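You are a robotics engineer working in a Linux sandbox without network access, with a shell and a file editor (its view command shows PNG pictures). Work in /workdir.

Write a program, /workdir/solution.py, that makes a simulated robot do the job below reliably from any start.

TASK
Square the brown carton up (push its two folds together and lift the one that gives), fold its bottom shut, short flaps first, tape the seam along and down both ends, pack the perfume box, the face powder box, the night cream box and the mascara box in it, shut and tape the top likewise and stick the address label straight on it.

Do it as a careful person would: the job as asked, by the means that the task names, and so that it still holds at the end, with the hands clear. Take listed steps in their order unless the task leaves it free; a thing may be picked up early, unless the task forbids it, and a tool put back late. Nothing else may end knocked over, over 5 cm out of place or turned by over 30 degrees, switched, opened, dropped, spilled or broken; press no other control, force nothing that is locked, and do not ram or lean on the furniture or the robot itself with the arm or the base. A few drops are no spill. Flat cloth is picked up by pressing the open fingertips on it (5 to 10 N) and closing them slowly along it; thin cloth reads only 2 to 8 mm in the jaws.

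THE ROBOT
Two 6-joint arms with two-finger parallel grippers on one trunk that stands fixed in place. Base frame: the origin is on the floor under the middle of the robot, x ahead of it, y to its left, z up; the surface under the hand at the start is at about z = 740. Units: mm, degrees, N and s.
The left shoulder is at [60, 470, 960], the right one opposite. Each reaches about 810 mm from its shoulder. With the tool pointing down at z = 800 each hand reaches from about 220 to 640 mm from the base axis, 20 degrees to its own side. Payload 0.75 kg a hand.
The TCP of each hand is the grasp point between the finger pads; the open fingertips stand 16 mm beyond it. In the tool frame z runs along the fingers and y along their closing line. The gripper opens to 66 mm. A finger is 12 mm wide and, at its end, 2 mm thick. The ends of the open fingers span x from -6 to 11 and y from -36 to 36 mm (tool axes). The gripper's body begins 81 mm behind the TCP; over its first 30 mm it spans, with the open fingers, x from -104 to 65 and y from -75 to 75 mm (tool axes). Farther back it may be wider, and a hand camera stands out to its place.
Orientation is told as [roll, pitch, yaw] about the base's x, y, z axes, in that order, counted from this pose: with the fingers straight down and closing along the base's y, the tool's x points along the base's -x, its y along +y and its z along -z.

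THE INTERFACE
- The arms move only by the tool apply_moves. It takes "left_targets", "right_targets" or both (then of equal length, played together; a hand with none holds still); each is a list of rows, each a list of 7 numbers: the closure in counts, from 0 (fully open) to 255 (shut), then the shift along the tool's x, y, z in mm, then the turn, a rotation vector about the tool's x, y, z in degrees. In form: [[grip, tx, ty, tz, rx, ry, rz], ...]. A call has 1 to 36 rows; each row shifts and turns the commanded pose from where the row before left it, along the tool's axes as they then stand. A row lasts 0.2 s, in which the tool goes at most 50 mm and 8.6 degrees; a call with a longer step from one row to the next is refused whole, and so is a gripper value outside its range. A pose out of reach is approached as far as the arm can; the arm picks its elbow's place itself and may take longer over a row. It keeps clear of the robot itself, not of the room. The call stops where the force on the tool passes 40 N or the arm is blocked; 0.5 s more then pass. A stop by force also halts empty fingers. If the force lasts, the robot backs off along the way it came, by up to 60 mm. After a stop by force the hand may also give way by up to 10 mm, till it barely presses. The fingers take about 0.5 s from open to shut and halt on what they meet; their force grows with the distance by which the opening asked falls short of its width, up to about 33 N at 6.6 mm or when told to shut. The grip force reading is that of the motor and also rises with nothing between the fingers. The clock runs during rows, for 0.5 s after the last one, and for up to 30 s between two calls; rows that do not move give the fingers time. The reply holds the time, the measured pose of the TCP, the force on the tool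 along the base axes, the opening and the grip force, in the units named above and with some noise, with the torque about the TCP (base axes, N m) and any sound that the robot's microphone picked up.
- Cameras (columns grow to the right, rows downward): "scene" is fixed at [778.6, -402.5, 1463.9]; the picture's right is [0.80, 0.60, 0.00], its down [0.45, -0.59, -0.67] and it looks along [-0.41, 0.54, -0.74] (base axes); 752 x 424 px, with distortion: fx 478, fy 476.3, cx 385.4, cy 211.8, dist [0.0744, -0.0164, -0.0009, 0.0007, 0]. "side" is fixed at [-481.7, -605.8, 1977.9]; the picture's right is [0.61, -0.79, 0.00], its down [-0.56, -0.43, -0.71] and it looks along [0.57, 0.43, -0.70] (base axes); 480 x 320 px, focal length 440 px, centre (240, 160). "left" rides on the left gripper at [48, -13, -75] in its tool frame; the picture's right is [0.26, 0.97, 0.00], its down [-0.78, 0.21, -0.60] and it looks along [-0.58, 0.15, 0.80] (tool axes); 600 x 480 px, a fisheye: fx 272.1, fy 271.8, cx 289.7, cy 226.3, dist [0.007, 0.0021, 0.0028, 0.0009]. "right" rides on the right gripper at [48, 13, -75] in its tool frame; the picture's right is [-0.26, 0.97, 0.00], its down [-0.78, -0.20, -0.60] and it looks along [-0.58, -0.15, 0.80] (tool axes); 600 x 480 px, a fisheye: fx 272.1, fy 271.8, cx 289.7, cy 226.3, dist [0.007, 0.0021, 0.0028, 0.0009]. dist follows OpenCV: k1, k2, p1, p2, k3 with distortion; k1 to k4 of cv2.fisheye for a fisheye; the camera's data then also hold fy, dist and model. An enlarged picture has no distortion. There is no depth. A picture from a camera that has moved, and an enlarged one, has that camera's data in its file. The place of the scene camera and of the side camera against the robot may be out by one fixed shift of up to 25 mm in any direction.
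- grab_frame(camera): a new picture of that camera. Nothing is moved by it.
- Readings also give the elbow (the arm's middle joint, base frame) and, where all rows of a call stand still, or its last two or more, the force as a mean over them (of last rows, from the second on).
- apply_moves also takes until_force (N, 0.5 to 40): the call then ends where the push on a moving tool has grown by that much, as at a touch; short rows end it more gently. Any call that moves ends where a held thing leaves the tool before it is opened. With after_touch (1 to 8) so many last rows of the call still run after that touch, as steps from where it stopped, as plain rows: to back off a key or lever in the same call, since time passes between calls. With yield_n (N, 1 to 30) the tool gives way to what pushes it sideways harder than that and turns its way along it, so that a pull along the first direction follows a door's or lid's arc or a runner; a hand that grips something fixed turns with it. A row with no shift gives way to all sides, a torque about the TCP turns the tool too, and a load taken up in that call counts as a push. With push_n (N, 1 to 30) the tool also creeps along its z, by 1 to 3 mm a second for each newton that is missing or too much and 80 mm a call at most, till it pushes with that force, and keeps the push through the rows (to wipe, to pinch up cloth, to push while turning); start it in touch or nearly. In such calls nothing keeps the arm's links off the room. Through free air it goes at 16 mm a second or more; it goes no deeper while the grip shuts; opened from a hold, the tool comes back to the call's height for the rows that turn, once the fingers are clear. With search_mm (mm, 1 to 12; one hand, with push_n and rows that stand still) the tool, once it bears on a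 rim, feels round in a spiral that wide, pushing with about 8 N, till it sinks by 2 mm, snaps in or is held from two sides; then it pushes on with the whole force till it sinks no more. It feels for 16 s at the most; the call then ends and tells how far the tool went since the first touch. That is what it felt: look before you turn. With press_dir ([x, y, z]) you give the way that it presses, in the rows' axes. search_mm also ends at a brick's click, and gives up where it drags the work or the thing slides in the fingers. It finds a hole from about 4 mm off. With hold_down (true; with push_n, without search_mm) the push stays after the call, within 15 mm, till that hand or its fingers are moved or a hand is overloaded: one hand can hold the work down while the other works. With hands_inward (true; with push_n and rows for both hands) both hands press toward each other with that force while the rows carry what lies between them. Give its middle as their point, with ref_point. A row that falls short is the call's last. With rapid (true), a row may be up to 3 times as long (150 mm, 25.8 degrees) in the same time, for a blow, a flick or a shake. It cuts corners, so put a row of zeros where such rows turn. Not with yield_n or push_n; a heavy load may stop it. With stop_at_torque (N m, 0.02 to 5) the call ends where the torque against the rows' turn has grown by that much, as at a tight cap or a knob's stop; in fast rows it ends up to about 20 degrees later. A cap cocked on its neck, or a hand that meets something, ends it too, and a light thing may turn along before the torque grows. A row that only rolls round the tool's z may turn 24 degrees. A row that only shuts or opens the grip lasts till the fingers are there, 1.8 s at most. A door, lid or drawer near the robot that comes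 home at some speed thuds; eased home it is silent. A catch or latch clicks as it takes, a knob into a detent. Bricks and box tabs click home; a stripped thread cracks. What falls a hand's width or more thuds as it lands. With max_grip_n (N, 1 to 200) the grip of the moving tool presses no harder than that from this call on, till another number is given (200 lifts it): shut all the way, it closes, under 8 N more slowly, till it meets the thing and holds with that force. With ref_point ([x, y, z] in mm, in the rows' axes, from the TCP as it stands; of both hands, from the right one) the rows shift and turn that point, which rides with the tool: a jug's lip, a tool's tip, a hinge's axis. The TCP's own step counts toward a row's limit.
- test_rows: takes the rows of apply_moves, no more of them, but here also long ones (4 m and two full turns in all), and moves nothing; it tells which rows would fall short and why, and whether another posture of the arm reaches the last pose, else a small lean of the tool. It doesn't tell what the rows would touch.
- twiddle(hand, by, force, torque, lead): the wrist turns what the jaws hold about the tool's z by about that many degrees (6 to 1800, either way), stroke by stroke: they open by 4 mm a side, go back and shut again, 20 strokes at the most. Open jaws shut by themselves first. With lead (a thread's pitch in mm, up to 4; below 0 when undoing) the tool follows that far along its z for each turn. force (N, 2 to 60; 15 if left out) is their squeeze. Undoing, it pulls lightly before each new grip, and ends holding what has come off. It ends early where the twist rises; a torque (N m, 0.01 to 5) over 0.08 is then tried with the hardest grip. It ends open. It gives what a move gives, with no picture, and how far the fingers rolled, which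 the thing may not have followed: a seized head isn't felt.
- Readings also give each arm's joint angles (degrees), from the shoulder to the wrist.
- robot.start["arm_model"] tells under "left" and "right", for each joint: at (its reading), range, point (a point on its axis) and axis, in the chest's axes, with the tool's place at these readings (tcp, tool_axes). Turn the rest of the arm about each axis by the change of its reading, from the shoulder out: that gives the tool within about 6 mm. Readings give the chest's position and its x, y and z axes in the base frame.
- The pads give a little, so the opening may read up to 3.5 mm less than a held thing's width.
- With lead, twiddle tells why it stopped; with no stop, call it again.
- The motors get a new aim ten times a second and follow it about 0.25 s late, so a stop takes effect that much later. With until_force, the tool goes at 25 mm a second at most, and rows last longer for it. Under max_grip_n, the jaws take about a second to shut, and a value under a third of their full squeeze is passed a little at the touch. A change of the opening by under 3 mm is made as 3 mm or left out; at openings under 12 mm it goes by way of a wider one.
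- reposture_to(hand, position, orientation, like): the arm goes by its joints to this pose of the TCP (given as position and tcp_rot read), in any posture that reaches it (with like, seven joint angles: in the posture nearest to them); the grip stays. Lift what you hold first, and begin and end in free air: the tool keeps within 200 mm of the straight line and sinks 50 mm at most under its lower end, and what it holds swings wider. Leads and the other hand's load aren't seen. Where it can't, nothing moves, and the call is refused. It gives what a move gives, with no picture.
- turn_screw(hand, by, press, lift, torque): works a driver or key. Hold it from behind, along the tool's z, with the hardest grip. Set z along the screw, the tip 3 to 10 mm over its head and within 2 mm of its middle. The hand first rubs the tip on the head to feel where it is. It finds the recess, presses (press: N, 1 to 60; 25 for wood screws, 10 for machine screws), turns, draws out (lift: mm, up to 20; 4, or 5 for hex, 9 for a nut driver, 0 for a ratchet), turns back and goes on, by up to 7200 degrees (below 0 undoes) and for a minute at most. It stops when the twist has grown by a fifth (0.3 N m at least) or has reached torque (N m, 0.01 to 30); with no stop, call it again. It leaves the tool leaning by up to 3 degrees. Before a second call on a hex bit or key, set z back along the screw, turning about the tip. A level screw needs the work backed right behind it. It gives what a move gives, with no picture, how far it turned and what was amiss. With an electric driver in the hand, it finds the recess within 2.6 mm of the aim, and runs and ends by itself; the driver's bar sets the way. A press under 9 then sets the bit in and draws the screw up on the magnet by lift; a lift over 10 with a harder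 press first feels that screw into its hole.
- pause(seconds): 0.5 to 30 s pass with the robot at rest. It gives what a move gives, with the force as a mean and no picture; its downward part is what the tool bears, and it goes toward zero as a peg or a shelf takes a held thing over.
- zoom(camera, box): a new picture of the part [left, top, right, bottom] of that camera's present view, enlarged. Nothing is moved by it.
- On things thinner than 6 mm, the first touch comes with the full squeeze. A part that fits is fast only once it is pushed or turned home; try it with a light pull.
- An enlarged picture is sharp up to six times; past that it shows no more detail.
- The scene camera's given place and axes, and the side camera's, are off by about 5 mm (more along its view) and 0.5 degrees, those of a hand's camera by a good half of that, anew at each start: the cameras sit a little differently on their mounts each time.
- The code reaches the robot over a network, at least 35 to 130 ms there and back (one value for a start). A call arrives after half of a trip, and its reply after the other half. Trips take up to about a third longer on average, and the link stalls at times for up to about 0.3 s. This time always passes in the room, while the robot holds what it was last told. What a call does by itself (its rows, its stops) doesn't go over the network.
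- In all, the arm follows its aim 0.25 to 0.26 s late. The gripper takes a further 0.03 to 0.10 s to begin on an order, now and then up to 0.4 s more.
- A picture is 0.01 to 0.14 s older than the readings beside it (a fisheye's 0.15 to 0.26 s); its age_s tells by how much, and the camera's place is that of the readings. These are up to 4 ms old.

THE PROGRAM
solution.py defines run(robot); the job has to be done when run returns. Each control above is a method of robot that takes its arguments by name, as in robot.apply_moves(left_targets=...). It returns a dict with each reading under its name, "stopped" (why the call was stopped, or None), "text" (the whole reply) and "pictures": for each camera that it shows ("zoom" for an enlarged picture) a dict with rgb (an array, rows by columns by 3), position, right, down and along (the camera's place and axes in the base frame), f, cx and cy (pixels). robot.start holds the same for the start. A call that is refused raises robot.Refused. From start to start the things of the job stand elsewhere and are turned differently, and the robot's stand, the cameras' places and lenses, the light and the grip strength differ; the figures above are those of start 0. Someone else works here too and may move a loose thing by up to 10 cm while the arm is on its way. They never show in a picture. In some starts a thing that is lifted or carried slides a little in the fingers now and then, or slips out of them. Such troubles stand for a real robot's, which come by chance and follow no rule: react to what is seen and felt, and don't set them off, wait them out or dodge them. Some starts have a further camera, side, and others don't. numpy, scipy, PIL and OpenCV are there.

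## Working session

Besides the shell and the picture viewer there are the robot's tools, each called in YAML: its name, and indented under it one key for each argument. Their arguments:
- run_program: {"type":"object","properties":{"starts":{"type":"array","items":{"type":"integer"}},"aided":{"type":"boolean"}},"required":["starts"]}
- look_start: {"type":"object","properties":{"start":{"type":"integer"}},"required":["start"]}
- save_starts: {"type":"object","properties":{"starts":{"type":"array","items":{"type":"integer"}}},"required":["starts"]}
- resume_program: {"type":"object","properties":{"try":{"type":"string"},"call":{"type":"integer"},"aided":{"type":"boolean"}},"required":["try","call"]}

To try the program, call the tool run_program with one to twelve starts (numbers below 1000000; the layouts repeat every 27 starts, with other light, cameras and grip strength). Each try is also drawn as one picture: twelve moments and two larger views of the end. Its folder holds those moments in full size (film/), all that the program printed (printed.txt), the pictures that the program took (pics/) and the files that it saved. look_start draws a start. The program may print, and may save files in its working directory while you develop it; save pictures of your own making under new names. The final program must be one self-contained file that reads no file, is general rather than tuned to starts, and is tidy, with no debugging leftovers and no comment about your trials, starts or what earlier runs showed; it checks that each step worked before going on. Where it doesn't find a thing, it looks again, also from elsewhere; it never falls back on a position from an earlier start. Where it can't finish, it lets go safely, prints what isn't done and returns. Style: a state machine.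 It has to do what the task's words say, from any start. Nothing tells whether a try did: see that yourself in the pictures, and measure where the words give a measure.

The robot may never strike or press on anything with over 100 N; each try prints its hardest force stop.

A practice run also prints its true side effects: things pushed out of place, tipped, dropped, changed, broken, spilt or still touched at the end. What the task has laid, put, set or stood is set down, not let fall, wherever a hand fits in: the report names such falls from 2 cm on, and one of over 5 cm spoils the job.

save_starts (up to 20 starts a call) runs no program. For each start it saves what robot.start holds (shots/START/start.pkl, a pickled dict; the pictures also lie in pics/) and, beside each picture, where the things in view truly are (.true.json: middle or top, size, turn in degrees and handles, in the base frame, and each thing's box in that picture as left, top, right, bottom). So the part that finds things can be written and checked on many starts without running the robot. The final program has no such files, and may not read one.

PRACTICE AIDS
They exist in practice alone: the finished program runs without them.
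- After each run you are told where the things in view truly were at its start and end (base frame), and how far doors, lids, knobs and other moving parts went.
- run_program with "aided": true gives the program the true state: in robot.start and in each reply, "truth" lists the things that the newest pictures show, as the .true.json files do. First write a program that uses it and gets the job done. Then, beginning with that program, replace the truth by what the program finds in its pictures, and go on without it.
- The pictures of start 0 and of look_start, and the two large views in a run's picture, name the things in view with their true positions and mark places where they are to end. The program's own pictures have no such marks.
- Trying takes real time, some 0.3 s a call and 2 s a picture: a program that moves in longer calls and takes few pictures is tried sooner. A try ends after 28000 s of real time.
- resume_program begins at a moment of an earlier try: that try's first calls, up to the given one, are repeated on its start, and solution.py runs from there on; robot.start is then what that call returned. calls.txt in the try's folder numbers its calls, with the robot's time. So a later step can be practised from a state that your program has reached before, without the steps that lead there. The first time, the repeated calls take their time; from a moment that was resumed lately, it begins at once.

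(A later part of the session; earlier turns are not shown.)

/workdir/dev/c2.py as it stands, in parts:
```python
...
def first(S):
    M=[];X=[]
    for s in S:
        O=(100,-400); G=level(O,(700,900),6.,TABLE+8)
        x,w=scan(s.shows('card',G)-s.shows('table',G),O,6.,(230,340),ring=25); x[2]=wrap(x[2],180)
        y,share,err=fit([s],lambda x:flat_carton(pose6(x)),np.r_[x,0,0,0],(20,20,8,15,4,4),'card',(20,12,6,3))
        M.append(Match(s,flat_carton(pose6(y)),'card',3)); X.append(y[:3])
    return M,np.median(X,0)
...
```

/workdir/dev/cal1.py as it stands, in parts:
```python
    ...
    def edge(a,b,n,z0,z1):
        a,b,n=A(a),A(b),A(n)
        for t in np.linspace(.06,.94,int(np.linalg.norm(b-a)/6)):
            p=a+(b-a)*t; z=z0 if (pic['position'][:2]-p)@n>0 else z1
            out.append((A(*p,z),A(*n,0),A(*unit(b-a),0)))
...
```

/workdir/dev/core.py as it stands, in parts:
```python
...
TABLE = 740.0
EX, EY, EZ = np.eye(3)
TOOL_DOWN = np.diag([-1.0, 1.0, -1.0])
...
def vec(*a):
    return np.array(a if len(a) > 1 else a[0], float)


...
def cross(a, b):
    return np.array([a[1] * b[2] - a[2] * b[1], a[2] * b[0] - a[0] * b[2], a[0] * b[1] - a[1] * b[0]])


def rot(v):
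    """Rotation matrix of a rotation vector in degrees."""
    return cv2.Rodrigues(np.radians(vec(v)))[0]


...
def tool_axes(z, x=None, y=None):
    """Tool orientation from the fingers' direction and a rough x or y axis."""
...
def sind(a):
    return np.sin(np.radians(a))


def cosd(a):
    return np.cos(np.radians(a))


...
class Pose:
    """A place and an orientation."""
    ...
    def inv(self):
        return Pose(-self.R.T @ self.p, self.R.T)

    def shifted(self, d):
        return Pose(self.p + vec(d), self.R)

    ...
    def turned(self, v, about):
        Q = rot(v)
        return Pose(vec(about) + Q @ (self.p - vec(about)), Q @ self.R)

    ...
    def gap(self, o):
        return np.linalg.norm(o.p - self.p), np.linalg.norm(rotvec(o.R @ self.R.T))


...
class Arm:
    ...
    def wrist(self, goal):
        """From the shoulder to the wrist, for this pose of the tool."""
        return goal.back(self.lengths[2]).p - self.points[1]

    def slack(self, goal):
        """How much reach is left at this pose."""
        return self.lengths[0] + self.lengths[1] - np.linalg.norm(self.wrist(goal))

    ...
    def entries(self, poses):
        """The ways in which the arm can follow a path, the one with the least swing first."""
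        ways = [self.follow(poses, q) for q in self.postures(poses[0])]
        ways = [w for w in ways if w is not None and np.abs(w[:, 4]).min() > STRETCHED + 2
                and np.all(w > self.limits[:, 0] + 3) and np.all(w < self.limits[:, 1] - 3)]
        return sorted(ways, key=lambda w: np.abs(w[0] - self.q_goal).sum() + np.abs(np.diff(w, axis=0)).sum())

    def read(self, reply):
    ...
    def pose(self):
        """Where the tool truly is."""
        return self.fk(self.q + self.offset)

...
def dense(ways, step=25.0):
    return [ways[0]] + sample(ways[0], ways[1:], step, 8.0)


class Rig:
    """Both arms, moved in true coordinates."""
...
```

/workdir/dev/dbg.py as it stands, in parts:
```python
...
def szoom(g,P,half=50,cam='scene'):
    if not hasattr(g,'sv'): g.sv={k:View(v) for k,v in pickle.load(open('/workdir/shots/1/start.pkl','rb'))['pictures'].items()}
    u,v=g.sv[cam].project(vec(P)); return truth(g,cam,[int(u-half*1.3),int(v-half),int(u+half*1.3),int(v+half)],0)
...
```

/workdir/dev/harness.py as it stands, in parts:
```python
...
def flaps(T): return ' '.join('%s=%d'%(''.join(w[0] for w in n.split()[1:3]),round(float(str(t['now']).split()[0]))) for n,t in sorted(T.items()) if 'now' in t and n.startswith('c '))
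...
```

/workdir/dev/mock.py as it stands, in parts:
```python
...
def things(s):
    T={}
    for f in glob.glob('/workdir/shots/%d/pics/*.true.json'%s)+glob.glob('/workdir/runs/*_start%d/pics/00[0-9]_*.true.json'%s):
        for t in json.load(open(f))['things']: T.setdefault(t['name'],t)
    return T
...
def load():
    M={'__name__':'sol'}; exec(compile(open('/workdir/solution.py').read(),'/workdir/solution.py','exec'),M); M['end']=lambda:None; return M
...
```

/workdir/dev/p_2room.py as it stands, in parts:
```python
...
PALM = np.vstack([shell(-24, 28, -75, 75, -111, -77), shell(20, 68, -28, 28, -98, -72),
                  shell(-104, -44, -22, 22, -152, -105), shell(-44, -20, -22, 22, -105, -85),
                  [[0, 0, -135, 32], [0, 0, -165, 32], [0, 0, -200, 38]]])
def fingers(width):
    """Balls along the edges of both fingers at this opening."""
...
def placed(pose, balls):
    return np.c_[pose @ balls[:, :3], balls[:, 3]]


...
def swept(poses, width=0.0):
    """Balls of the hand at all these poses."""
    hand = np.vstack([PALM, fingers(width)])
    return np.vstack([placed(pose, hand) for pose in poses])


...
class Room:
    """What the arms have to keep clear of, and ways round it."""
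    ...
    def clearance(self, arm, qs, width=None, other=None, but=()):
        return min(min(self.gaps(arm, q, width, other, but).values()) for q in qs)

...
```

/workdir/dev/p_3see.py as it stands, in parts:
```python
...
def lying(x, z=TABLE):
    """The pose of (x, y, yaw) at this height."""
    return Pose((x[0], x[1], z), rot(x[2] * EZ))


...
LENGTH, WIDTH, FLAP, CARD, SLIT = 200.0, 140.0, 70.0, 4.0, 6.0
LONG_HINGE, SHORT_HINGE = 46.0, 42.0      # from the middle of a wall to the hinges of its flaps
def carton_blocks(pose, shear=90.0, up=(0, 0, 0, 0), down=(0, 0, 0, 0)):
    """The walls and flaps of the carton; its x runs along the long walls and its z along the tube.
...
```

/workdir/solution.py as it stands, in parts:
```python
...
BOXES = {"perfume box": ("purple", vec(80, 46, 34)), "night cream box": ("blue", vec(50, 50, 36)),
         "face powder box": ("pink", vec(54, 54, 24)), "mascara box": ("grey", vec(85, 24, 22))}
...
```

```bash
cd /workdir && for n in 039 040 064 065 070; do echo "#### $n"; awk '/^def run/{p=1} p' runs/${n}_start1/solution.py; done; cat runs/040_start1/printed.txt | cut -c1-220 | head -40
```

```text
#### 039
def run(robot):
    g=mkrig(robot); L,R=g.arms; room=Room(g); R.grip=170
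    T=TT(g); S=station(T); print(S,heading(S),flaps(T))
    room.blocks['carton']=Block.standing(S.p,heading(S),(208,148,232))
    def G(f,d=0): return S@Pose((-70,-72,162+50),tool_axes((sind(50),0,-cosd(50)),x=-EZ)).back(d).turned(-f*EX,(0,-70,162))
    reach(room,R,[G(0,70),G(0),G(20),G(40),G(65),G(65,70)],100); g.move(R,G(0),step=12); g.set_grip(R,255); print(R.width)
    def P(z): return S@Pose((0,10,z),tool_axes((0,-sind(15),-cosd(15)),x=-EZ))@Pose(-TIP)
    reach(room,L,[P(260),P(150)],70); print(L.width)
    g.move(L,P(200),free=True); g.move(L,P(178),step=8); g.set_grip(L,0); T=TT(g,('side',)); print(flaps(T),L.width,L.force)
    for z in (170,162,154,146):
        g.move(L,P(z),step=3,push=((0,0,-6),TIP)); T=TT(g,('side',)); print(z,flaps(T),L.width,L.force,L.pose.p-L.goal.p)
    for f in (15,35):
        g.move(R,G(f),turn=3); T=TT(g,('side',)); print(f,flaps(T),R.width,R.force,R.pose.p-R.goal.p)
    g.set_grip(L,110); g.move(L,P(260)); T=TT(g,('side',)); print('L out',flaps(T))
    g.move(L,P(260).shifted((-50,120,20)))
    for f in (50,65):
        g.move(R,G(f),turn=3); T=TT(g,('side',)); print(f,flaps(T),R.width,R.force,R.pose.p-R.goal.p)
    g.move(R,G(40),turn=3); g.set_grip(R,200); g.move(R,G(40,70),step=12); T=TT(g); print('R out',flaps(T),station(T),heading(station(T)))
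    end()
#### 040
def run(robot):
    g=mkrig(robot); L,R=g.arms; room=Room(g)
    T=TT(g); S=station(T); print(S,heading(S),flaps(T))
    room.blocks['carton']=Block.standing(S.p,heading(S),(208,148,232))
    def at(a,f,off=0,s=-35):
        n=EY*a.side; lam=np.interp(f,[0,90],[55,40]); up=-n*sind(f)+EZ*cosd(f); out=n*cosd(f)+EZ*sind(f)
        return S@Pose(vec(s,70*a.side,162)+up*52+out*(6+off),tool_axes(-n*sind(lam)-EZ*cosd(lam),x=-EZ))@Pose(-TIP)
    def F(a,f,N): return (S.R@(-N*(EY*a.side*cosd(f)+EZ*sind(f))),TIP)
    reach(room,R,[at(R,26,50),at(R,26),at(R,45),at(R,90)],255); reach(room,L,[at(L,0,50),at(L,0),at(L,45),at(L,90)],255)
    g.move_both([at(L,0,10)],[at(R,26,10)],free=True)
    K=[(0,26,0,0),(6,52,5,6),(35,66,7,7),(65,80,7,7),(90,90,7,7)]
    for k0,k1 in zip(K,K[1:]):
        ks=[vec(k0)+(vec(k1)-k0)*t for t in list(np.linspace(0,1,7))+[1]]
        g.play({a:[at(a,k[i]) for k in ks] for i,a in enumerate(g.arms)},pushes={a:[F(a,k[i],k[2+i]) for k in ks] for i,a in enumerate(g.arms)})
        T=TT(g,('side',)); print(k1,flaps(T),L.force,L.pose.p-L.goal.p,R.force,R.pose.p-R.goal.p)
    g.play({R:[at(R,f) for f in np.linspace(90,25,10)]}); T=TT(g); S=station(T); print(flaps(T),S,heading(S))
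    def H1(f): return S@Pose(vec(62,-50,162)+vec(0,sind(f),cosd(f))*50+vec(0,-cosd(f),sind(f))*4,tool_axes((cosd(54)*cosd(48),sind(54)*cosd(48),-sind(48)),x=-EZ))@Pose(-TIP)
    g.move(R,H1(25),grip=0,free=True); fs=list(np.linspace(25,90,12))+[90]
    g.play({R:[H1(f) for f in fs]},pushes={R:[((0,0,-np.interp(f,[45,90],[0,12])),TIP) for f in fs]})
    T=TT(g,('side',)); print('hold',flaps(T),R.force,R.pose.p-R.goal.p)
    g.move(L,L.goal.back(60)); T=TT(g); S=station(T); print('L off',flaps(T),S,heading(S),R.force,R.pose.p-R.goal.p)
    room.blocks['carton']=Block.standing(S.p,heading(S),(208,148,170))
    take_gun(g,room); show(g,'gun')
    w=[gunp((-135,0,116),68,EX),gunp((-116,0,116),68,EX),gunp((-116,0,166),68,EX),gunp((-104,0,178),75,EX),gunp((60,0,178),70,EX),gunp((104,0,178),50,EX),gunp((116,0,111),45,EX)]
    print(reach(room,L,[S@p@HOLD for p in w])); g.move(L,L.goal,free=True); T=TT(g); print(T['red tape gun'],S@w[0]@vec(-139.3,52.7,0))
    end()
#### 064
def run(robot):
  try:
    global HOLD
    g=mkrig(robot); L,R=g.arms; room=Room(g); HOLD=Pose((234.2,-32.8,0)).inv()@GRIP
    T=TT(g); S=station(T); szoom(g,S@(-104,0,140),45,'scene')
    HOLD=gunhold(g,T,'start'); carry_gun(room,L); RC=HOLD.inv().p
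    st={'t':0}
    W=lambda s,z,a: S@gunp((s,st['t'],z),a,EX)@HOLD
    def to(s,z,a,f=(0,0),step=5,pic=0):
        why=g.move(L,W(s,z,a),step=step,turn=3,push=(S.R@(f[0],0,f[1]),RC)); T=TT(g,('scene',)); G=S.inv()@L.pose@HOLD.inv(); tr=trueroller(T,S)
        print(vec(s,z,a),vec(f),'read',G.p,round(np.degrees(np.arctan2(-G.R[2,0],-G.R[0,0])),1),'true',tr,'F',S.R.T@L.force,'w',L.width,(S.inv()@station(T).p)[:2],heard())
        if pic: szoom(g,L.pose@RC,45,pic)
        if why or abs(tr[1])>22: raise Trouble(why)
        return G.p
    P2=S@Pose((15,-61,166),tool_axes((0,sind(55),-cosd(55)),x=-EZ))@Pose(-TIP)
    g.move(R,R.pose.shifted((0,0,15)),step=5)
    g.move(R,P2.shifted(S.R@(25,-10,15)),P2.shifted((0,0,10)),step=15); g.move(R,P2,P2,step=5,push=((0,0,-18),TIP))
    D=3
    for s,a in ((-55,78),(-20,70),(15,60),(50,48),(80,35),(98,28)):
        p=to(s,178,a,(D,-6),7); D=np.clip(D+.2*(s-p[0]),0,9)
    for k in range(6):
        p=to(114,176,26,(D,-5),4)
        if p[0]>111: break
        D+=1
    to(116,162,25,(-3,-3),4); to(116,156,25,(-8,-3),3); to(116,144,25,(-9,-4),3); to(116,130,25,(-9,-4),3); to(116,116,25,(-9,-4),3,'scene')
  finally: end()
#### 065
def run(robot):
  try:
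    global HOLD
    g=mkrig(robot); L,R=g.arms; room=Room(g); HOLD=Pose((234.2,-32.8,0)).inv()@GRIP
    T=TT(g); S=station(T)
    carry_gun(room,L); RC=HOLD.inv().p
    W=lambda s,z,a: S@gunp((s,0,z),a,EX)@HOLD
    def to(s,z,a,f=(0,0),step=5,pic=0):
        why=g.move(L,W(s,z,a),step=step,turn=3,push=(S.R@(f[0],0,f[1]),RC)); T=TT(g,('scene',)); G=S.inv()@L.pose@HOLD.inv(); tr=trueroller(T,S)
        print(vec(s,z,a),vec(f),'read',G.p,round(np.degrees(np.arctan2(-G.R[2,0],-G.R[0,0])),1),'true',tr,'F',S.R.T@L.force,'w',L.width,(S.inv()@station(T).p)[:2],heard())
        if pic: szoom(g,L.pose@RC,45,pic)
        return G.p
    to(116,140,25,(-9,-1),3); to(116,128,25,(-9,-1),3)
    for a in (35,42,48,54,60,66): to(116,128,a,(-5,-1),3)
    to(150,135,60); to(150,260,60,step=15)
    g.move(R,R.pose.shifted((0,0,20)),R.pose.shifted((0,-150,100)),step=15)
    szoom(g,S@(0,0,140),80,'scene'); szoom(g,S@(0,0,140),50,'side')
    P=lookp(R,S@(190,-190,270),S@(104,0,130),-EZ); room.blocks['c']=Block(S@Pose((0,0,83)),(210,150,166))
    print(R.postures(P)); reach(room,R,[P,P.back(5)],but=()); zoomat(g,R,S@(104,0,130),90)
  finally: end()
#### 070
def run(robot):
  try:
    g=mkrig(robot); L,R=g.arms; room=Room(g)
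    T=TT(g); S=station(T); world(g,room,T)
    fl={a:np.sign(a.pose.R[:,1]@S.R[:,0]) for a in g.arms}
    S1=Pose((410,60,TABLE),rot(22*EZ))
    def hand(a,C,th,z,p,off=0):
        Q=rot(th*EY); return C@Pose((0,a.side*(74+off),z),Q@tool_axes(vec(0,-a.side*cosd(p),-sind(p)),y=EX*fl[a]))@Pose(-TIP)
    def play(ks,N):
        g.play({a:[hand(a,*k) for k in ks] for a in g.arms},pushes={a:[(-a.side*n*k[0].R[:,1],TIP) for k,n in zip(ks,np.broadcast_to(N,len(ks)))] for a in g.arms})
        T=TT(g,('side',)); C=ks[-1][0].inv()@cpose(T); print(ks[-1][1:],C.p,C.R[:,2]*100,[(ks[-1][0].inv()@a.pose@TIP,a.q[4].round()) for a in g.arms],heard()); return C
    K=[(S.toward(S1,t),180*t,165,np.interp(t,[0,.3,1],[12,8,-12])) for t in np.linspace(0,1,37)]
    for a in g.arms:
        qs=a.follow([hand(a,S,0,116,12)]+[hand(a,*k) for k in K]+[hand(a,S1,180,60,-25)],a.q_goal); print(None if qs is None else (qs[::8],room.clearance(a,qs,66)))
    g.move_both(*[[hand(a,S,0,116,12,10)] for a in g.arms],step=12,free=True)
    N=12
    play([(S,0,116,12)]*6,np.linspace(0,N,6)); C=play([(S,0,z,12) for z in np.linspace(116,165,9)],N)
    if C.p[2]<150: return
    for i in range(0,37,9): play(K[i:i+10],N)
    for p in (20,28,36): play([(S1,180,165-(p-12)*4+32*(1-t),-(p-8*(1-t))) for t in np.linspace(0,1,6)],N)
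    play([(S1,180,z,-36) for z in np.linspace(69,48,6)],N); play([(S1,180,48,-36)]*6,np.linspace(N,-1,6))
    g.move_both(*[[hand(a,S1,180,60,-36,40)] for a in g.arms],step=12); T=TT(g); print(flaps(T),station(T),heading(station(T)),heard())
  finally: end()
[425.3  43.2 740. ] z[  0.   0. 100.] y[-37.  93.   0.] 22.0123257128383 bb=26.5 bt=1.0 bw=90.7 fb=1.3 lb=82.1 lw=89.3 rb=84.5 rt=-0.0 rw=89.3
(6, 52, 5, 6) bb=49.9 bt=1.5 bw=90.7 fb=8.4 lb=86.2 lw=89.3 rb=87.2 rt=-0.0 rw=89.3 [-3.5  5.6  0.7] [ 1.  -1.5  1.1] [-3.4 -6.4  3.9] [ 0.9 -0.  -1.5]
(35, 66, 7, 7) bb=67.1 bt=5.6 bw=90.7 fb=27.3 lb=87.9 lw=89.3 rb=88.3 rt=-0.0 rw=89.3 [-5.3  7.8  3.7] [ 2.8  0.2 -0.2] [-2.5 -7.   4.8] [ 5.4 -5.1 -4.1]
(65, 80, 7, 7) bb=82.9 bt=5.3 bw=90.7 fb=58.8 lb=89.1 lw=89.3 rb=89.2 rt=-0.0 rw=89.3 [-4.4  5.9  5. ] [ 2.6 -0.5  1. ] [-3.5 -6.5  4.6] [ 5.6 -5.7 -5.2]
(90, 90, 7, 7) bb=90.3 bt=3.8 bw=90.6 fb=90.3 ft=2.5 lb=90.0 lw=89.4 rb=90.0 rw=89.4 [-5.1  7.3  7.7] [ 2.   1.1 -0.9] [-6.2 -8.9  6.9] [ 5.7 -4.5 -2.9]
bb=48.0 bw=90.6 fb=90.3 ft=1.9 lb=90.0 lw=89.4 rb=90.0 rt=-0.0 rw=89.4 [430.3  38.6 740. ] z[  0.   0. 100.] y[-36.  93.   0.] 21.361602864272264
hold bb=90.3 bw=90.5 fb=90.3 ft=1.9 lb=90.0 lt=-1.2 lw=89.5 rb=90.0 rw=89.5 [-1.1 -3.6 19.5] [ 3.5 -3.9 -1. ]
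L off bb=90.3 bt=1.7 bw=90.5 fb=90.3 lb=90.0 lt=-1.2 lw=89.5 rb=90.0 rw=89.5 [430.   40.8 740. ] z[  0.   0. 100.] y[-36.  93.   0.] 21.360721691811037 [ 2.   0.1 15.7] [ 2.2 -1.4 -0.7]
gun t 370.4  
    l [439.9 337.2 985.8] z[ 25.  94. -22.] y[68. -1. 73.] e [1.3 0.2 6.7] F [ 4.6 -3.3 -6.5] w 21.8
    r [488.3  53.  920.2] z[ 17.  64. -75.] y[-97.  25.  -1.] e [ 2.1 -1.  -0.7] F [ 2.   0.4 16.3] w 65.5
97.998016619748
{'name': 'red tape gun', 'centre': [202.0, 25.0, 1118.0], 'size': [307.0, 125.0, 58.0], 'yaw': -140.0, 'tilt': 90, 'foot_top_z': [966.0, 1270.0], 'handles': [[263.0, 75.0, 1171.0]]} [ 307.3   -7.1 1004.9]
----------------------------------------------------------------------------------------------------------------------------------------------------------------------------------------------------------------------------
```

View /workdir/v/layouts.png

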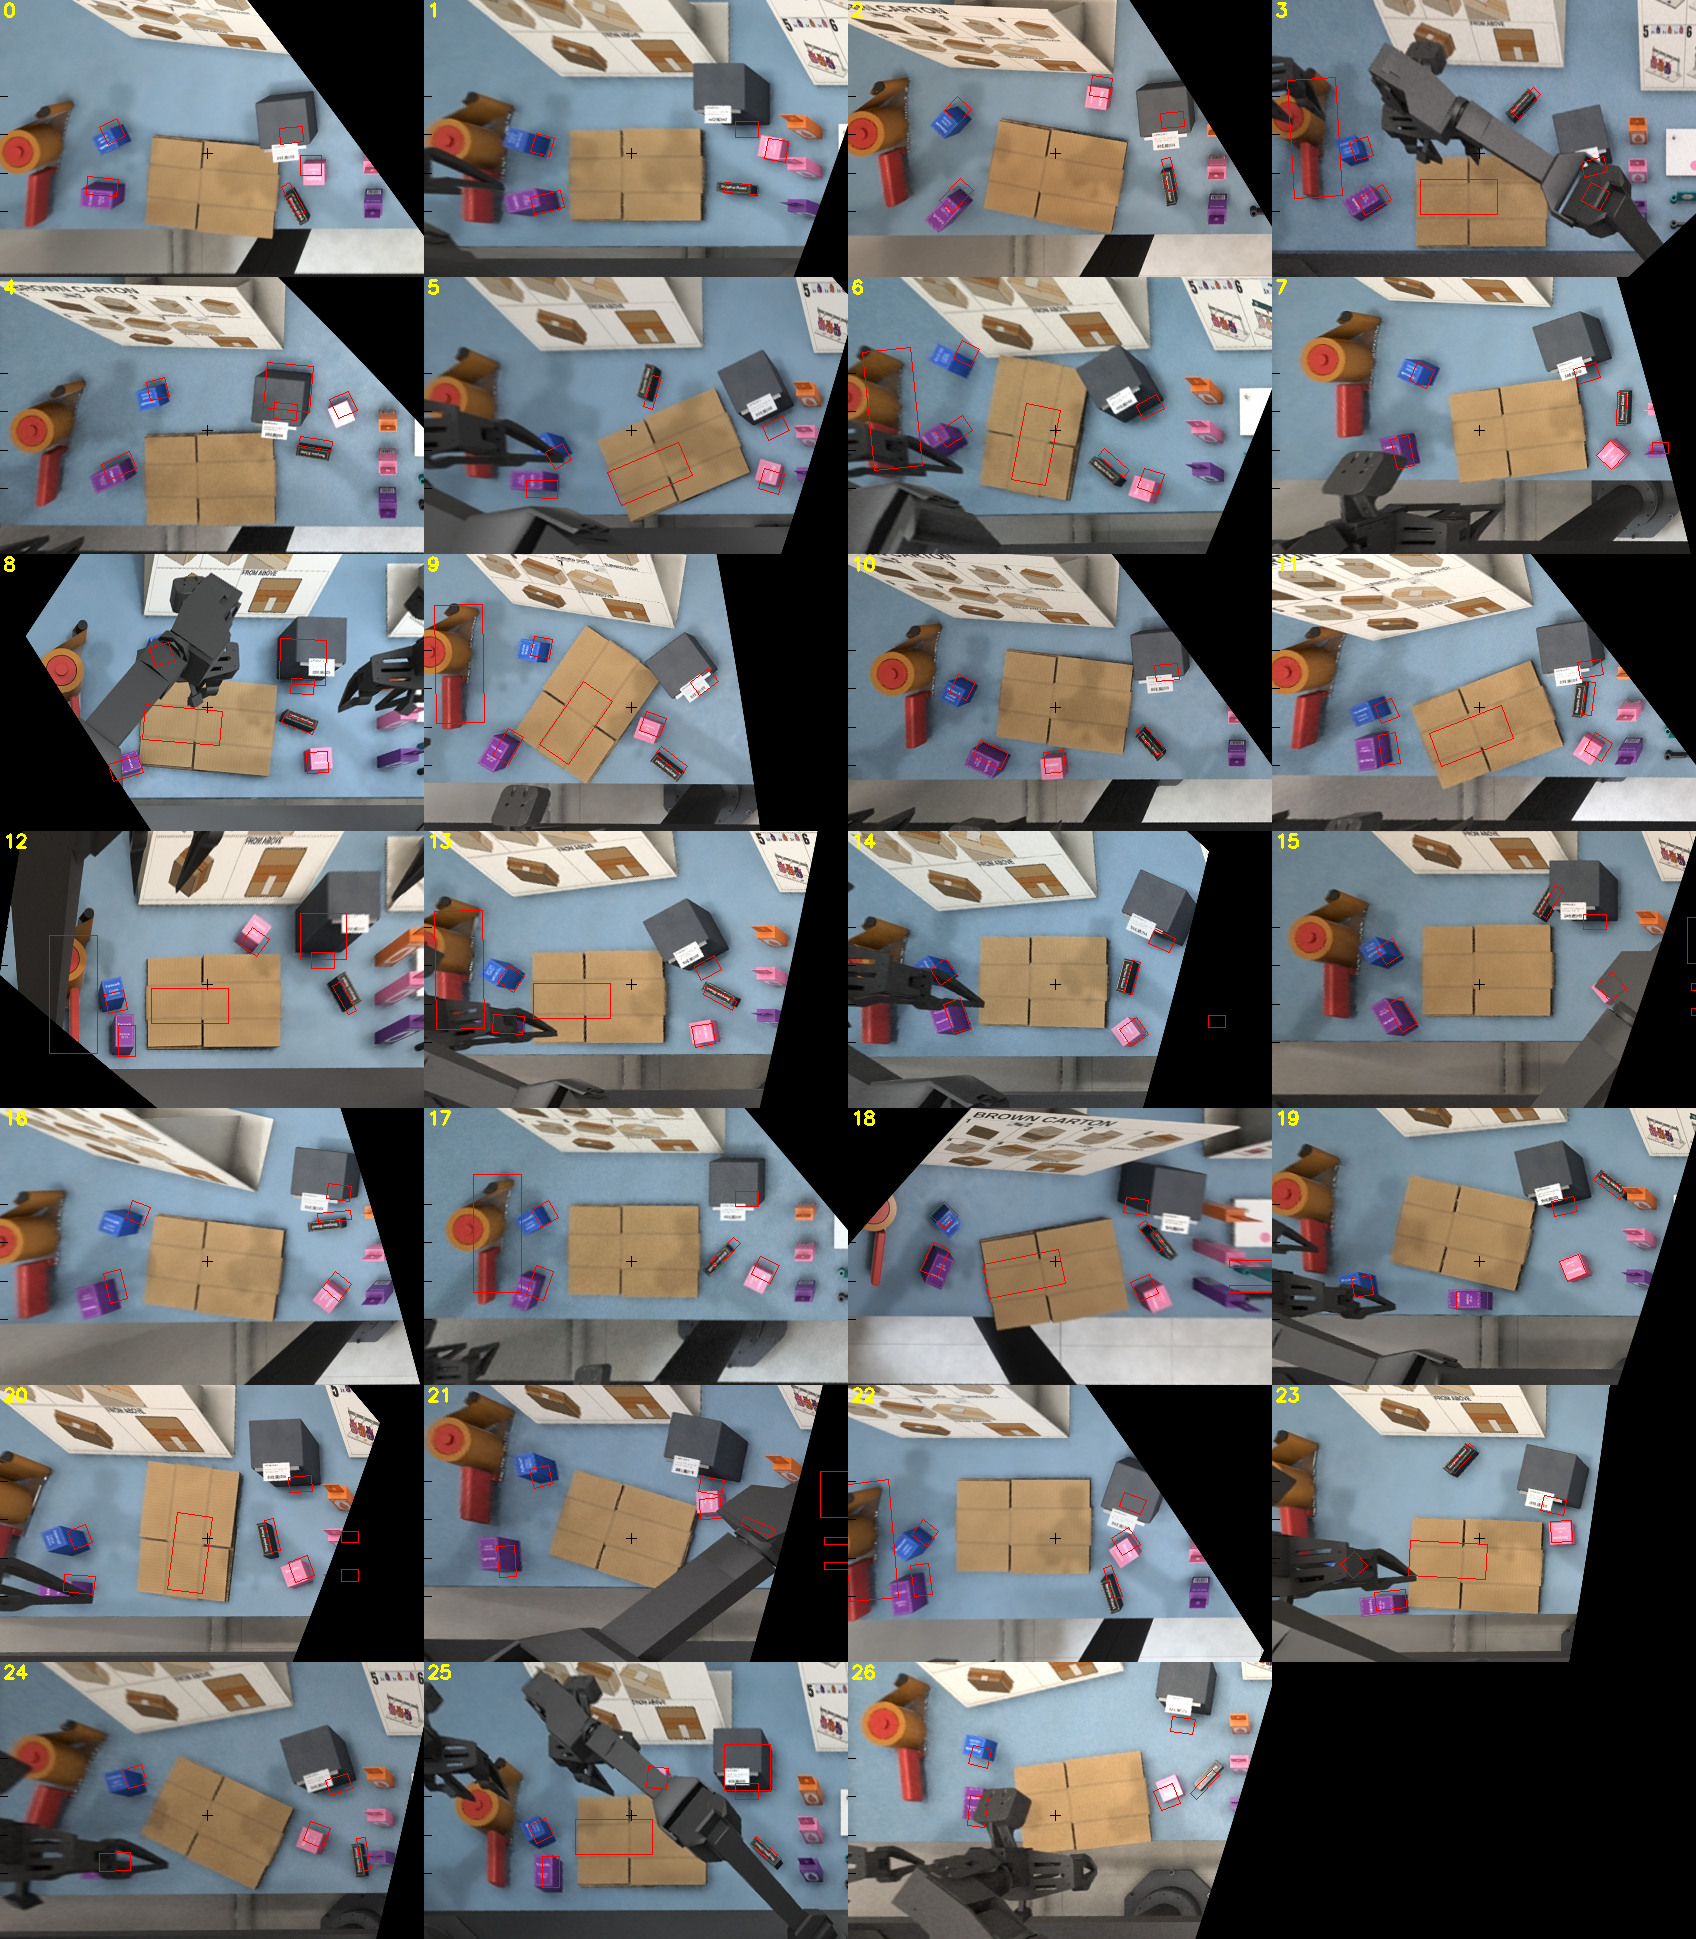

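View /workdir/start0/pics/000_scene.png

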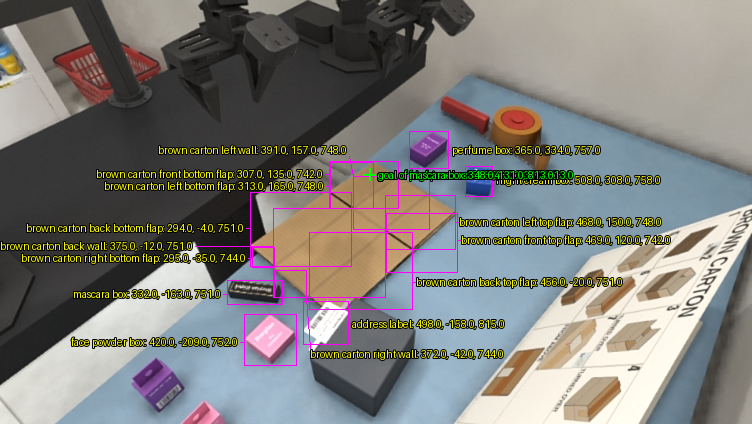

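```bash
cd /workdir && cat > /tmp/a.py <<'E'
import sys; sys.path.insert(0,'dev'); import mock, numpy as np
T=mock.things(1); print(list(T))
for k in T:
    if not k.startswith('brown carton '): print(T[k])
for n in range(27):
    T=mock.things(n)
    f=lambda k:'%4d %4d %4d'%(*T[k]['centre'][:2],T[k]['yaw']) if k in T else '   -    -    -'
    print('%2d'%n,'|'.join(f(k) for k in('brown carton','brown carton back wall','label feeder','address label','red tape gun')),[ (k[:8],T[k]['centre'][:2],T[k]['yaw']) for k in T if 'poster' in k or 'sheet' in k or 'card' in k.split()])
E
python3 /tmp/a.py; python3 - <<'E'
import pickle,glob
print(glob.glob('/workdir/runs/073*/*')[:12])
E
cat runs/073_start6/printed.txt | cut -c1-200 | head -20
```

```text
['perfume box', 'brown carton inside', 'face powder box', 'night cream box', 'mascara box', 'address label', 'brown carton left bottom flap', 'brown carton front bottom flap', 'brown carton left wall', 'brown carton back bottom flap', 'brown carton right bottom flap', 'brown carton left top flap', 'brown carton front top flap', 'brown carton back wall', 'brown carton right wall', 'brown carton back top flap']
{'name': 'perfume box', 'centre': [323.0, 280.0, 757.0], 'size': [46.0, 80.0, 34.0], 'yaw': 13.0, 'tilt': 0, 'foot_top_z': [740.0, 774.0], 'box': [270, 238, 306, 280]}
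{'name': 'face powder box', 'centre': [459.0, -317.0, 752.0], 'size': [54.0, 54.0, 24.0], 'yaw': -10.0, 'tilt': 0, 'foot_top_z': [740.0, 764.0], 'box': [178, 100, 194, 116]}
{'name': 'night cream box', 'centre': [473.0, 291.0, 758.0], 'size': [50.0, 50.0, 36.0], 'yaw': 164.0, 'tilt': 0, 'foot_top_z': [740.0, 776.0], 'box': [218, 268, 240, 295]}
{'name': 'mascara box', 'centre': [359.0, -225.0, 751.0], 'size': [24.0, 85.0, 22.0], 'yaw': 175.0, 'tilt': 0, 'foot_top_z': [740.0, 762.0], 'box': [215, 109, 227, 132]}
{'name': 'address label', 'centre': [513.0, -240.0, 815.0], 'size': [60.0, 40.0, 0.0], 'yaw': -90.0, 'tilt': 0, 'foot_top_z': [815.0, 816.0], 'box': [163, 105, 179, 121]}
['/workdir/runs/073_start18/film', '/workdir/runs/073_start18/calls.txt', '/workdir/runs/073_start18/solution.py', '/workdir/runs/073_start18/snap_076.key', '/workdir/runs/073_start18/snap_076.job', '/workdir/runs/073_start18/printed.txt', '/workdir/runs/073_start18/shots.pkl', '/workdir/runs/073_start18/pics', '/workdir/runs/073_start18/film.png', '/workdir/runs/073_start22/film', '/workdir/runs/073_start22/calls.txt', '/workdir/runs/073_start22/solution.py']
== survey (call 0, 0 s)
flat [480.7  94.3  78.9] [0.9 1.  0.9 0.9 0.9 0.9 0.9 0.9 1.  1.  0.9 0.9 0.9 0.9 0.9 0.9]
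perfume box [444.5 319.1 122.3] 0.9247943595769683
night cream box [646.8 288.9  62.4] 0.9377431906614786
face powder box [ 318.5 -192.3   71.7] 0.8249336870026526
mascara box [365.6 -95.2  49. ] 0.794251134644478
== end at clear (call 73, 135 s)
--------------------------------------------------------------------------------------------------------------------------------------------------------------------------------------------------------Traceback (most recent call last):
  File "/tmp/a.py", line 8, in <module>
    print('%2d'%n,'|'.join(f(k) for k in('brown carton','brown carton back wall','label feeder','address label','red tape gun')),[ (k[:8],T[k]['centre'][:2],T[k]['yaw']) for k in T if 'poster' in k or 'sheet' in k or 'card' in k.split()])
                  ~~~~~~~~^^^^^^^^^^^^^^^^^^^^^^^^^^^^^^^^^^^^^^^^^^^^^^^^^^^^^^^^^^^^^^^^^^^^^^^^^^^^^^^^^^^^^^^^^^^^^^^^^^^^^^
  File "/tmp/a.py", line 8, in <genexpr>
    print('%2d'%n,'|'.join(f(k) for k in('brown carton','brown carton back wall','label feeder','address label','red tape gun')),[ (k[:8],T[k]['centre'][:2],T[k]['yaw']) for k in T if 'poster' in k or 'sheet' in k or 'card' in k.split()])
                           ~^^^
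  File "/tmp/a.py", line 7, in <lambda>
    f=lambda k:'%4d %4d %4d'%(*T[k]['centre'][:2],T[k]['yaw']) if k in T else '   -    -    -'
                                                  ~~~~^^^^^^^
KeyError: 'yaw'
```

```bash
cd /workdir && cat > dev/p_5ways.py <<'E'


# ---------------------------------------------------------------- the hands' ways

TIP, CORNER = vec(4, 0, 16), vec(-1, 0, 16)      # of the fingertips, in the tool's frame
OPEN, SHUT = 0, 255
RIGHT, FAR, LEFT, NEAR = range(4)
ON_FLAPS, ON_BOTTOM = 116.0, 47.4      # height of the carton's middle as it stands on the one or the other
LID = LONG_HINGE + CARD      # from the middle up to the face of the shut flaps


def leaning(azimuth, lean):
    """The direction downward that leans so far toward an azimuth."""
    return rot(azimuth * EZ) @ vec(sind(lean), 0, -cosd(lean))


def touch(point, z, x=-EZ, tip=TIP):
    """The tool with its fingertip at a point and its fingers along z."""
    return Pose(point, tool_axes(z, x)) @ Pose(-vec(tip))


def stepped(keys, n):
    """Rows of numbers that go from key to key, in n steps each."""
    return [vec(a) + (vec(b) - vec(a)) * (i + 1) / n for a, b in zip(keys, keys[1:]) for i in range(n)]


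def box_grips(name):
    """The tool's poses on a box, in the frame of its foot, the most upright first."""
    size = BOXES[name][1]
    turns = range(0, 360, 90 if size[0] == size[1] else 180)
    return [Pose((0, 0, size[2] / 2 + 4), rot(turn * EZ) @ rot(lean * EY) @ TOOL_DOWN) @ Pose((-4, 0, -10))
            for lean in (0, -15, 15, -30, 30, -42) for turn in turns]


def from_above(pose, height=60.0):
    return [pose.shifted(height * EZ), pose]


def dragging(arm, start, end):
    """A fingertip on the flat carton as that goes from one place to another."""
    middle = lying((start + end) / 2, TABLE + 10)
    spot = middle.p + 100 * arm.side * EY
    away = np.degrees(np.arctan2(*(spot - arm.points[1])[1::-1]))
    n = int(max(np.linalg.norm((end - start)[:2]) / 12, abs(end[2] - start[2]) / 6)) + 1
    return [touch(lying(x, TABLE + 10) @ (middle.inv() @ spot), leaning(away, 35)) for x in [start] + stepped([start, end], n)]


def at_fold(arm, y, z, lean, tip=CORNER):
    """Shut fingers at a fold of the flat carton, in its frame."""
    return touch((0, y, z), leaning(-90 * arm.side, lean), tip=tip)


SQUARING = [(2, 25, 19, 22, 0), (8, 25, 19, 22, 0), (16, 18, 19, 22, 0), (30, 10, 25, 28, 3), (45, 6, 38, 34, 9),
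            (60, 4, 40, 40, 15), (75, 3, 40, 42, 15), (90, 2, 40, 42, 15), (103, 2, 45, 42, 15)]
"""Shear, push, lean of the left and of the right hand, and how far up the right fingers the fold lies."""


def squaring(left, right, key, rests=(3.4, 9.5), folds=(170, -170)):
    """Both hands as the right one lifts its fold; they began with their corners at these heights and places."""
    shear, _, lean_left, lean_right, depth = key
    return {left: at_fold(left, folds[0], rests[0] + 10 * (sind(lean_left) - sind(19)), lean_left),
            right: at_fold(right, folds[1] + WIDTH * (cosd(2) - cosd(shear)), rests[1] + WIDTH * (sind(shear) - sind(2)),
                           lean_right, CORNER - depth * vec(0.3, 0, 1))}


def flap_frame(which, angle):
    """An upper flap in the carton's frame: x along its hinge, y inward, z from the hinge to the free edge."""
    turn = rot(90 * which * EZ)
    return Pose(turn @ vec(0, -(WIDTH, LENGTH)[which % 2] / 2, (LONG_HINGE, SHORT_HINGE)[which % 2]), turn @ rot(-angle * EX))


def flap_grip(which, angle, along=-70.0, lean=50.0, reach=50.0):
    """The tool's pose with a long flap between its fingers."""
    return flap_frame(which, angle) @ Pose((along, -1.7, reach), tool_axes(leaning(0, lean), -EZ))


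def on_flap(which, angle, along, reach, off, newtons=0.0):
    """A point off an upper flap's outer face, and a force into that face."""
    frame = flap_frame(which, angle)
    return frame @ vec(along, -CARD - off, reach), newtons * frame.R[:, 1]


def held_wall(shear):
    """From the middle of the sheared carton to where it would be if it were square, its right wall staying put."""
    return Pose(WIDTH / 2 * (EY - vec(cosd(shear), sind(shear), 0)))


def overbending(shear, off=0.0):
    """A fingertip on the far wall as that swings about the right wall's end."""
    along = vec(cosd(shear), sind(shear), 0)
    return touch(vec(LENGTH / 2, -WIDTH / 2, 15) + 105 * along + (7 + off) * cross(along, EZ), leaning(shear / 2 + 135, 65))


def on_far_flap(angle, off=0.0, back=0.0):
    """The left hand, open along the seam, with its far finger on the far flap; it may be moved back along the seam."""
    point, _ = on_flap(FAR, angle, 15, 52, off)
    return touch(point - (back + 33 + 2 * sind(min(angle, 90))) * EX, leaning(-90, 8), -EY)


def on_near_flap(angle, off=0.0):
    point, _ = on_flap(NEAR, angle, 15, 52, off + 1)
    return touch(point, leaning(0, 50), EY)


def on_left_flap(angle, off=0.0):
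    point, _ = on_flap(LEFT, angle, 35, 52, off + 2)
    return touch(point, leaning(-90, np.interp(angle, (0, 90), (55, 40))))


def straddling(angle=90.0):
    """The right hand, open, as it pushes the right flap down and lands with a finger on each long flap."""
    point, _ = on_flap(RIGHT, angle, 62, 50, 0)
    return touch(point + 20 * EY, leaning(54, 42))


def beside_seam():
    """The right hand, open, on the right flap and out of the gun's way."""
    return touch((15, -61, LID), leaning(90, 55))


def tongs(arm, off=0.0, lean=0.0):
    """A hand, open, with both fingertips on a long wall of the carton that stands on its flaps."""
    return touch((-45, arm.side * (WIDTH / 2 + CARD + off), 25), leaning(-90 * arm.side, 90 - lean))


GUN_GRIP = Pose((47, 0, -11), TOOL_DOWN)      # in the gun's frame
ROLLER, ROLLER_RADIUS, ROLL_RIM = vec(234.2, -32.8, 0), 12.5, vec(120, 80.5, -26)
END = LENGTH / 2 + CARD + ROLLER_RADIUS      # the roller's middle as it runs on an end wall
TOP = LID + ROLLER_RADIUS      # and on the shut flaps


def gun_at(s, z, tilt):
    """The gun in the carton's frame, its roller above the seam's line and its handle raised by the tilt."""
    return Pose((s, 0, z), np.stack([-vec(cosd(tilt), 0, sind(tilt)), vec(-sind(tilt), 0, cosd(tilt)), EY], 1)) @ Pose(-ROLLER)


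def gun_rising(gun, slide):
    """The gun as it is rolled up over the rim of its tape, which keeps its weight off the fingers."""
    return [(gun @ Pose().turned(-55 * t * EX, ROLL_RIM)).shifted(-slide * t * EY) for t in np.linspace(0, 1, 14)]
E
sed -i 's/^END = LENGTH/ENDS = LENGTH/' dev/p_5ways.py
cat > dev/geo.py <<'E'
"""offline geometry checks"""
exec(open('/workdir/dev/ol.py').read())
st=pickle.load(open('/workdir/shots/1/start.pkl','rb'))
class RB: start=st
g=Rig(RB); L,R=g.arms; room=Room(g)
def hand(pose,w,notip=0):
    f=fingers(w); f=np.vstack([f,(f[8:]+f[:-8])/2]); return placed(pose,np.vstack([PALM,f[f[:,2]<16-notip]]))
NAMES=[a+b for a in 'RFLN' for b in('wall','up','dn')]
def cgap(blocks,pose,w,but=()):
    b=hand(pose,w); d={n:gap(k,b) for n,k in zip(NAMES,blocks)}
    k=min((n for n in d if n not in but),key=d.get); 
    return '%s %.0f'%(k,d[k])+''.join(' [%s %.0f]'%(n,gap(blocks[NAMES.index(n)],hand(pose,w,15))) for n in but)
def hh(pl,wl,pr,wr):
    a,b=hand(pl,wl),hand(pr,wr); return round((cdist(a[:,:3],b[:,:3])-a[:,3:]-b[:,3]).min())
def ent(a,ways):
    e=a.entries(dense(ways)); return 'slack %d '%min(a.slack(w) for w in ways)+' | '.join('%s..%s room %d'%(q.min(0).round().astype(int),q.max(0).round().astype(int),room.clearance(a,q,30,None,('table',))) for q in e)
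E
cat > /tmp/a.py <<'E'
exec(open('/workdir/dev/geo.py').read())
for mid in (ON_FLAPS,ON_BOTTOM):
  C=lying((405,70,24),TABLE+mid); l0=0 if mid>100 else -35
  print('mid',mid)
  for f,back in ((0,0),(30,0),(60,0),(90,0),(108,0),(92,0),(90,13)):
    B=carton_blocks(C,90,(l0,f,l0,f+8*(back>0)),(0,)*4); pl,pr=C@on_far_flap(f,0,back),C@on_near_flap(f+8*(back>0))
    print(f,back,'L',cgap(B,pl,66,['Fup']),'R',cgap(B,pr,0,['Nup']),'hh',hh(pl,66,pr,0),(C.inv()@pl@TIP))
  print('L',ent(L,[C@on_far_flap(0,30)]+[C@on_far_flap(f) for f in(0,45,90,108)])); print('R',ent(R,[C@on_near_flap(0,30)]+[C@on_near_flap(f) for f in(0,45,90,108)]))
  pl=C@on_far_flap(90,0,13)
  for f,bk in ((l0,70),(l0,0),(20,0),(38,0)):
    B=carton_blocks(C,90,(f,90,l0,90)); pr=C@flap_grip(RIGHT,f).back(bk); print('grip',f,bk,'L',cgap(B,pl,66,['Fup','Nup']),'R',cgap(B,pr,30 if bk else 3,['Rup']),'hh',hh(pl,66,pr,3))
  print('R',ent(R,[C@flap_grip(RIGHT,l0).back(70)]+[C@flap_grip(RIGHT,f) for f in(l0,20,40,65)]))
  for fl,fr in ((l0,38),(30,45),(60,55),(90,65)):
    B=carton_blocks(C,90,(fr,88,fl,88)); pl=C@on_left_flap(fl); pr=C@flap_grip(RIGHT,fr); print('fold',fl,fr,'L',cgap(B,pl,0,['Lup']),'R',cgap(B,pr,3,['Rup']),'hh',hh(pl,0,pr,3))
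  print('L',ent(L,[C@on_left_flap(l0,40)]+[C@on_left_flap(f) for f in(l0,45,90)]))
  for fr in (25,60,90):
    B=carton_blocks(C,90,(fr,90,90,90)); pr=C@straddling(fr); print('straddle',fr,cgap(B,pr,66,['Rup']),'hh',hh(pl,0,pr,66))
  print('R',ent(R,[C@straddling(f) for f in(25,60,90)]+[C@beside_seam()]))
  K=[(-ENDS-20,LID-54,80),(-ENDS,LID-54,80),(-ENDS,LID+20,80),(-55,TOP,78),(15,TOP,60),(98,TOP,28),(ENDS,LID,25),(ENDS,LID-50,25),(ENDS,LID-40,60)]
  W=[C@gun_at(*k)@GUN_GRIP for k in K]; print('gun',ent(L,W),[round(np.hypot(*L.wrist(w)[:2])) for w in W])
C=lying((405,70,24),TABLE+ON_FLAPS)
for a in (L,R):
    W=[Pose(C.p+(0,0,h),C.R@rot(t*EY))@tongs(a,o,le) for t,h,o,le in((0,0,30,10),(0,0,0,10),(0,40,0,10),(45,40,0,5),(90,40,0,0),(90,-12,0,0),(90,-12,30,0))]; print('tongs',ent(a,W),swept(W,66)[:,2].min()-740)
E
python3 /tmp/a.py
```

```text
mid 116.0
0 0 L Lup 35 [Fup 0] R Rup 47 [Nup 10] hh 124 [71. 15. 94.]
30 0 L Lup 33 [Fup 8] R Rup 39 [Nup 19] hh 70 [43.5 15.  89. ]
60 0 L Nup 23 [Fup 14] R Rup 31 [Nup 16] hh 28 [22.2 15.  71.5]
90 0 L Nup 10 [Fup 18] R Rup 20 [Nup 7] hh 11 [13. 15. 46.]
108 0 L Lup 8 [Fup 15] R Nwall 6 [Nup 1] hh 13 [14.3 15.  29.7]
92 0 L Nup 10 [Fup 17] R Rup 19 [Nup 6] hh 11 [12.9 15.  44.2]
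90 13 L Lup 15 [Fup 18] R Nwall 15 [Nup 4] hh 5 [ 0. 15. 46.]
L slack 45 [ 37  28  56   3  65 151]..[ 46  35  78   4  82 159] room 201
R slack 134 [ 70  17  89 116 -46  -5]..[ 79  32 101 122 -38   3] room 84
grip 0 70 L Lup 15 [Fup 18] [Nup 18] R Nup 86 [Rup 43] hh 80
grip 0 0 L Lup 15 [Fup 18] [Nup 18] R Rwall 36 [Rup -1] hh 39
grip 20 0 L Lup 15 [Fup 18] [Nup 18] R Nup 33 [Rup -1] hh 28
grip 38 0 L Lup 15 [Fup 18] [Nup 18] R Lup 19 [Rup -1] hh 23
R slack 62 [ 66   9  64 -75  36  44]..[ 79  51 104 -56  85  84] room 62 | [  66    9   64  105  -85 -136]..[ 79  51 104 124 -36 -96] room 62
fold 0 38 L Lwall 53 [Lup 12] R Lup 19 [Rup -1] hh 62
fold 30 45 L Nup 45 [Lup 19] R Lup 10 [Rup -1] hh 11
fold 60 55 L Nup 30 [Lup 18] R Lup -0 [Rup -1] hh 2
fold 90 65 L Nup 6 [Lup 10] R Nup 8 [Rup -1] hh 3
L slack 217 [  37  -10  111 -146  -23   74]..[ 48  12 138 -91 -18 134] room 138 | [  37  -10  111   34   18 -106]..[ 48  12 138  89  23 -46] room 138
straddle 25 Rwall 49 [Rup -0] hh 49
straddle 60 Lup 26 [Rup 3] hh 39
straddle 90 Lup 2 [Rup 7] hh 28
R slack 27 [ 36  45  46  25  48 -94]..[ 49  51  55  57  73 -40] room 167 | [  36   45   46 -155  -73   86]..[  49   51   55 -123  -48  140] room 167
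gun slack 73 [  13   -1   68  -74  -58 -167]..[ 63  50 126  -4 -29 -53] room 105 [317, 319, 319, 334, 393, 511, 530, 530, 460]
mid 47.4
0 0 L Fwall 60 [Fup 0] R Nwall 55 [Nup 10] hh 124 [71. 15. 94.]
30 0 L Fwall 58 [Fup 8] R Nwall 51 [Nup 19] hh 70 [43.5 15.  89. ]
60 0 L Nup 23 [Fup 14] R Nwall 42 [Nup 16] hh 28 [22.2 15.  71.5]
90 0 L Nup 10 [Fup 18] R Nwall 22 [Nup 7] hh 11 [13. 15. 46.]
108 0 L Nup 16 [Fup 15] R Nwall 6 [Nup 1] hh 13 [14.3 15.  29.7]
92 0 L Nup 10 [Fup 17] R Nwall 20 [Nup 6] hh 11 [12.9 15.  44.2]
90 13 L Nup 17 [Fup 18] R Nwall 15 [Nup 4] hh 5 [ 0. 15. 46.]
L slack 66 [ 37  32  65   3  54 150]..[ 46  37  83   4  70 158] room 163
R slack 141 [ 70  24  91 104 -42   9]..[ 79  39 105 111 -35  17] room 45 | [  70   24   91  -76   35 -171]..[  79   39  105  -69   42 -163] room 45
grip -35 70 L Lup 45 [Fup 18] [Nup 18] R Rwall 85 [Rup 43] hh 123
grip -35 0 L Lup 45 [Fup 18] [Nup 18] R Rwall 34 [Rup -1] hh 85
grip 20 0 L Rup 32 [Fup 18] [Nup 18] R Nup 33 [Rup -1] hh 28
grip 38 0 L Rup 29 [Fup 18] [Nup 18] R Nup 26 [Rup -1] hh 23
R slack 60 
fold -35 38 L Lwall 58 [Lup 4] R Nup 25 [Rup -1] hh 87
fold 30 45 L Nup 45 [Lup 19] R Lup 10 [Rup -1] hh 11
fold 60 55 L Nup 30 [Lup 18] R Lup -0 [Rup -1] hh 2
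fold 90 65 L Nup 6 [Lup 10] R Nup 8 [Rup -1] hh 3
L slack 231 
straddle 25 Rwall 49 [Rup -0] hh 49
straddle 60 Lup 26 [Rup 3] hh 39
straddle 90 Lup 2 [Rup 7] hh 28
R slack 37 [  36   48   52   30   40 -102]..[ 49  57  59  60  68 -46] room 152 | [  36   48   52 -150  -68   78]..[  49   57   59 -120  -40  134] room 152
gun slack 72 [  13    7   68  -69  -61 -168]..[ 63  58 128  -3 -43 -62] room 37 [317, 319, 319, 334, 393, 511, 530, 530, 460]
tongs slack 315 [ 22  13 134 -45 -83   5]..[ 40  33 148 -28 -59 105] room 47 74.0
tongs slack 34 [ 27  44  50 -95 -87  50]..[ 32  67  82 -87 -78 157] room 124 | [  27   44   50   85   78 -130]..[ 32  67  82  93  87 -23] room 124 74.0
```

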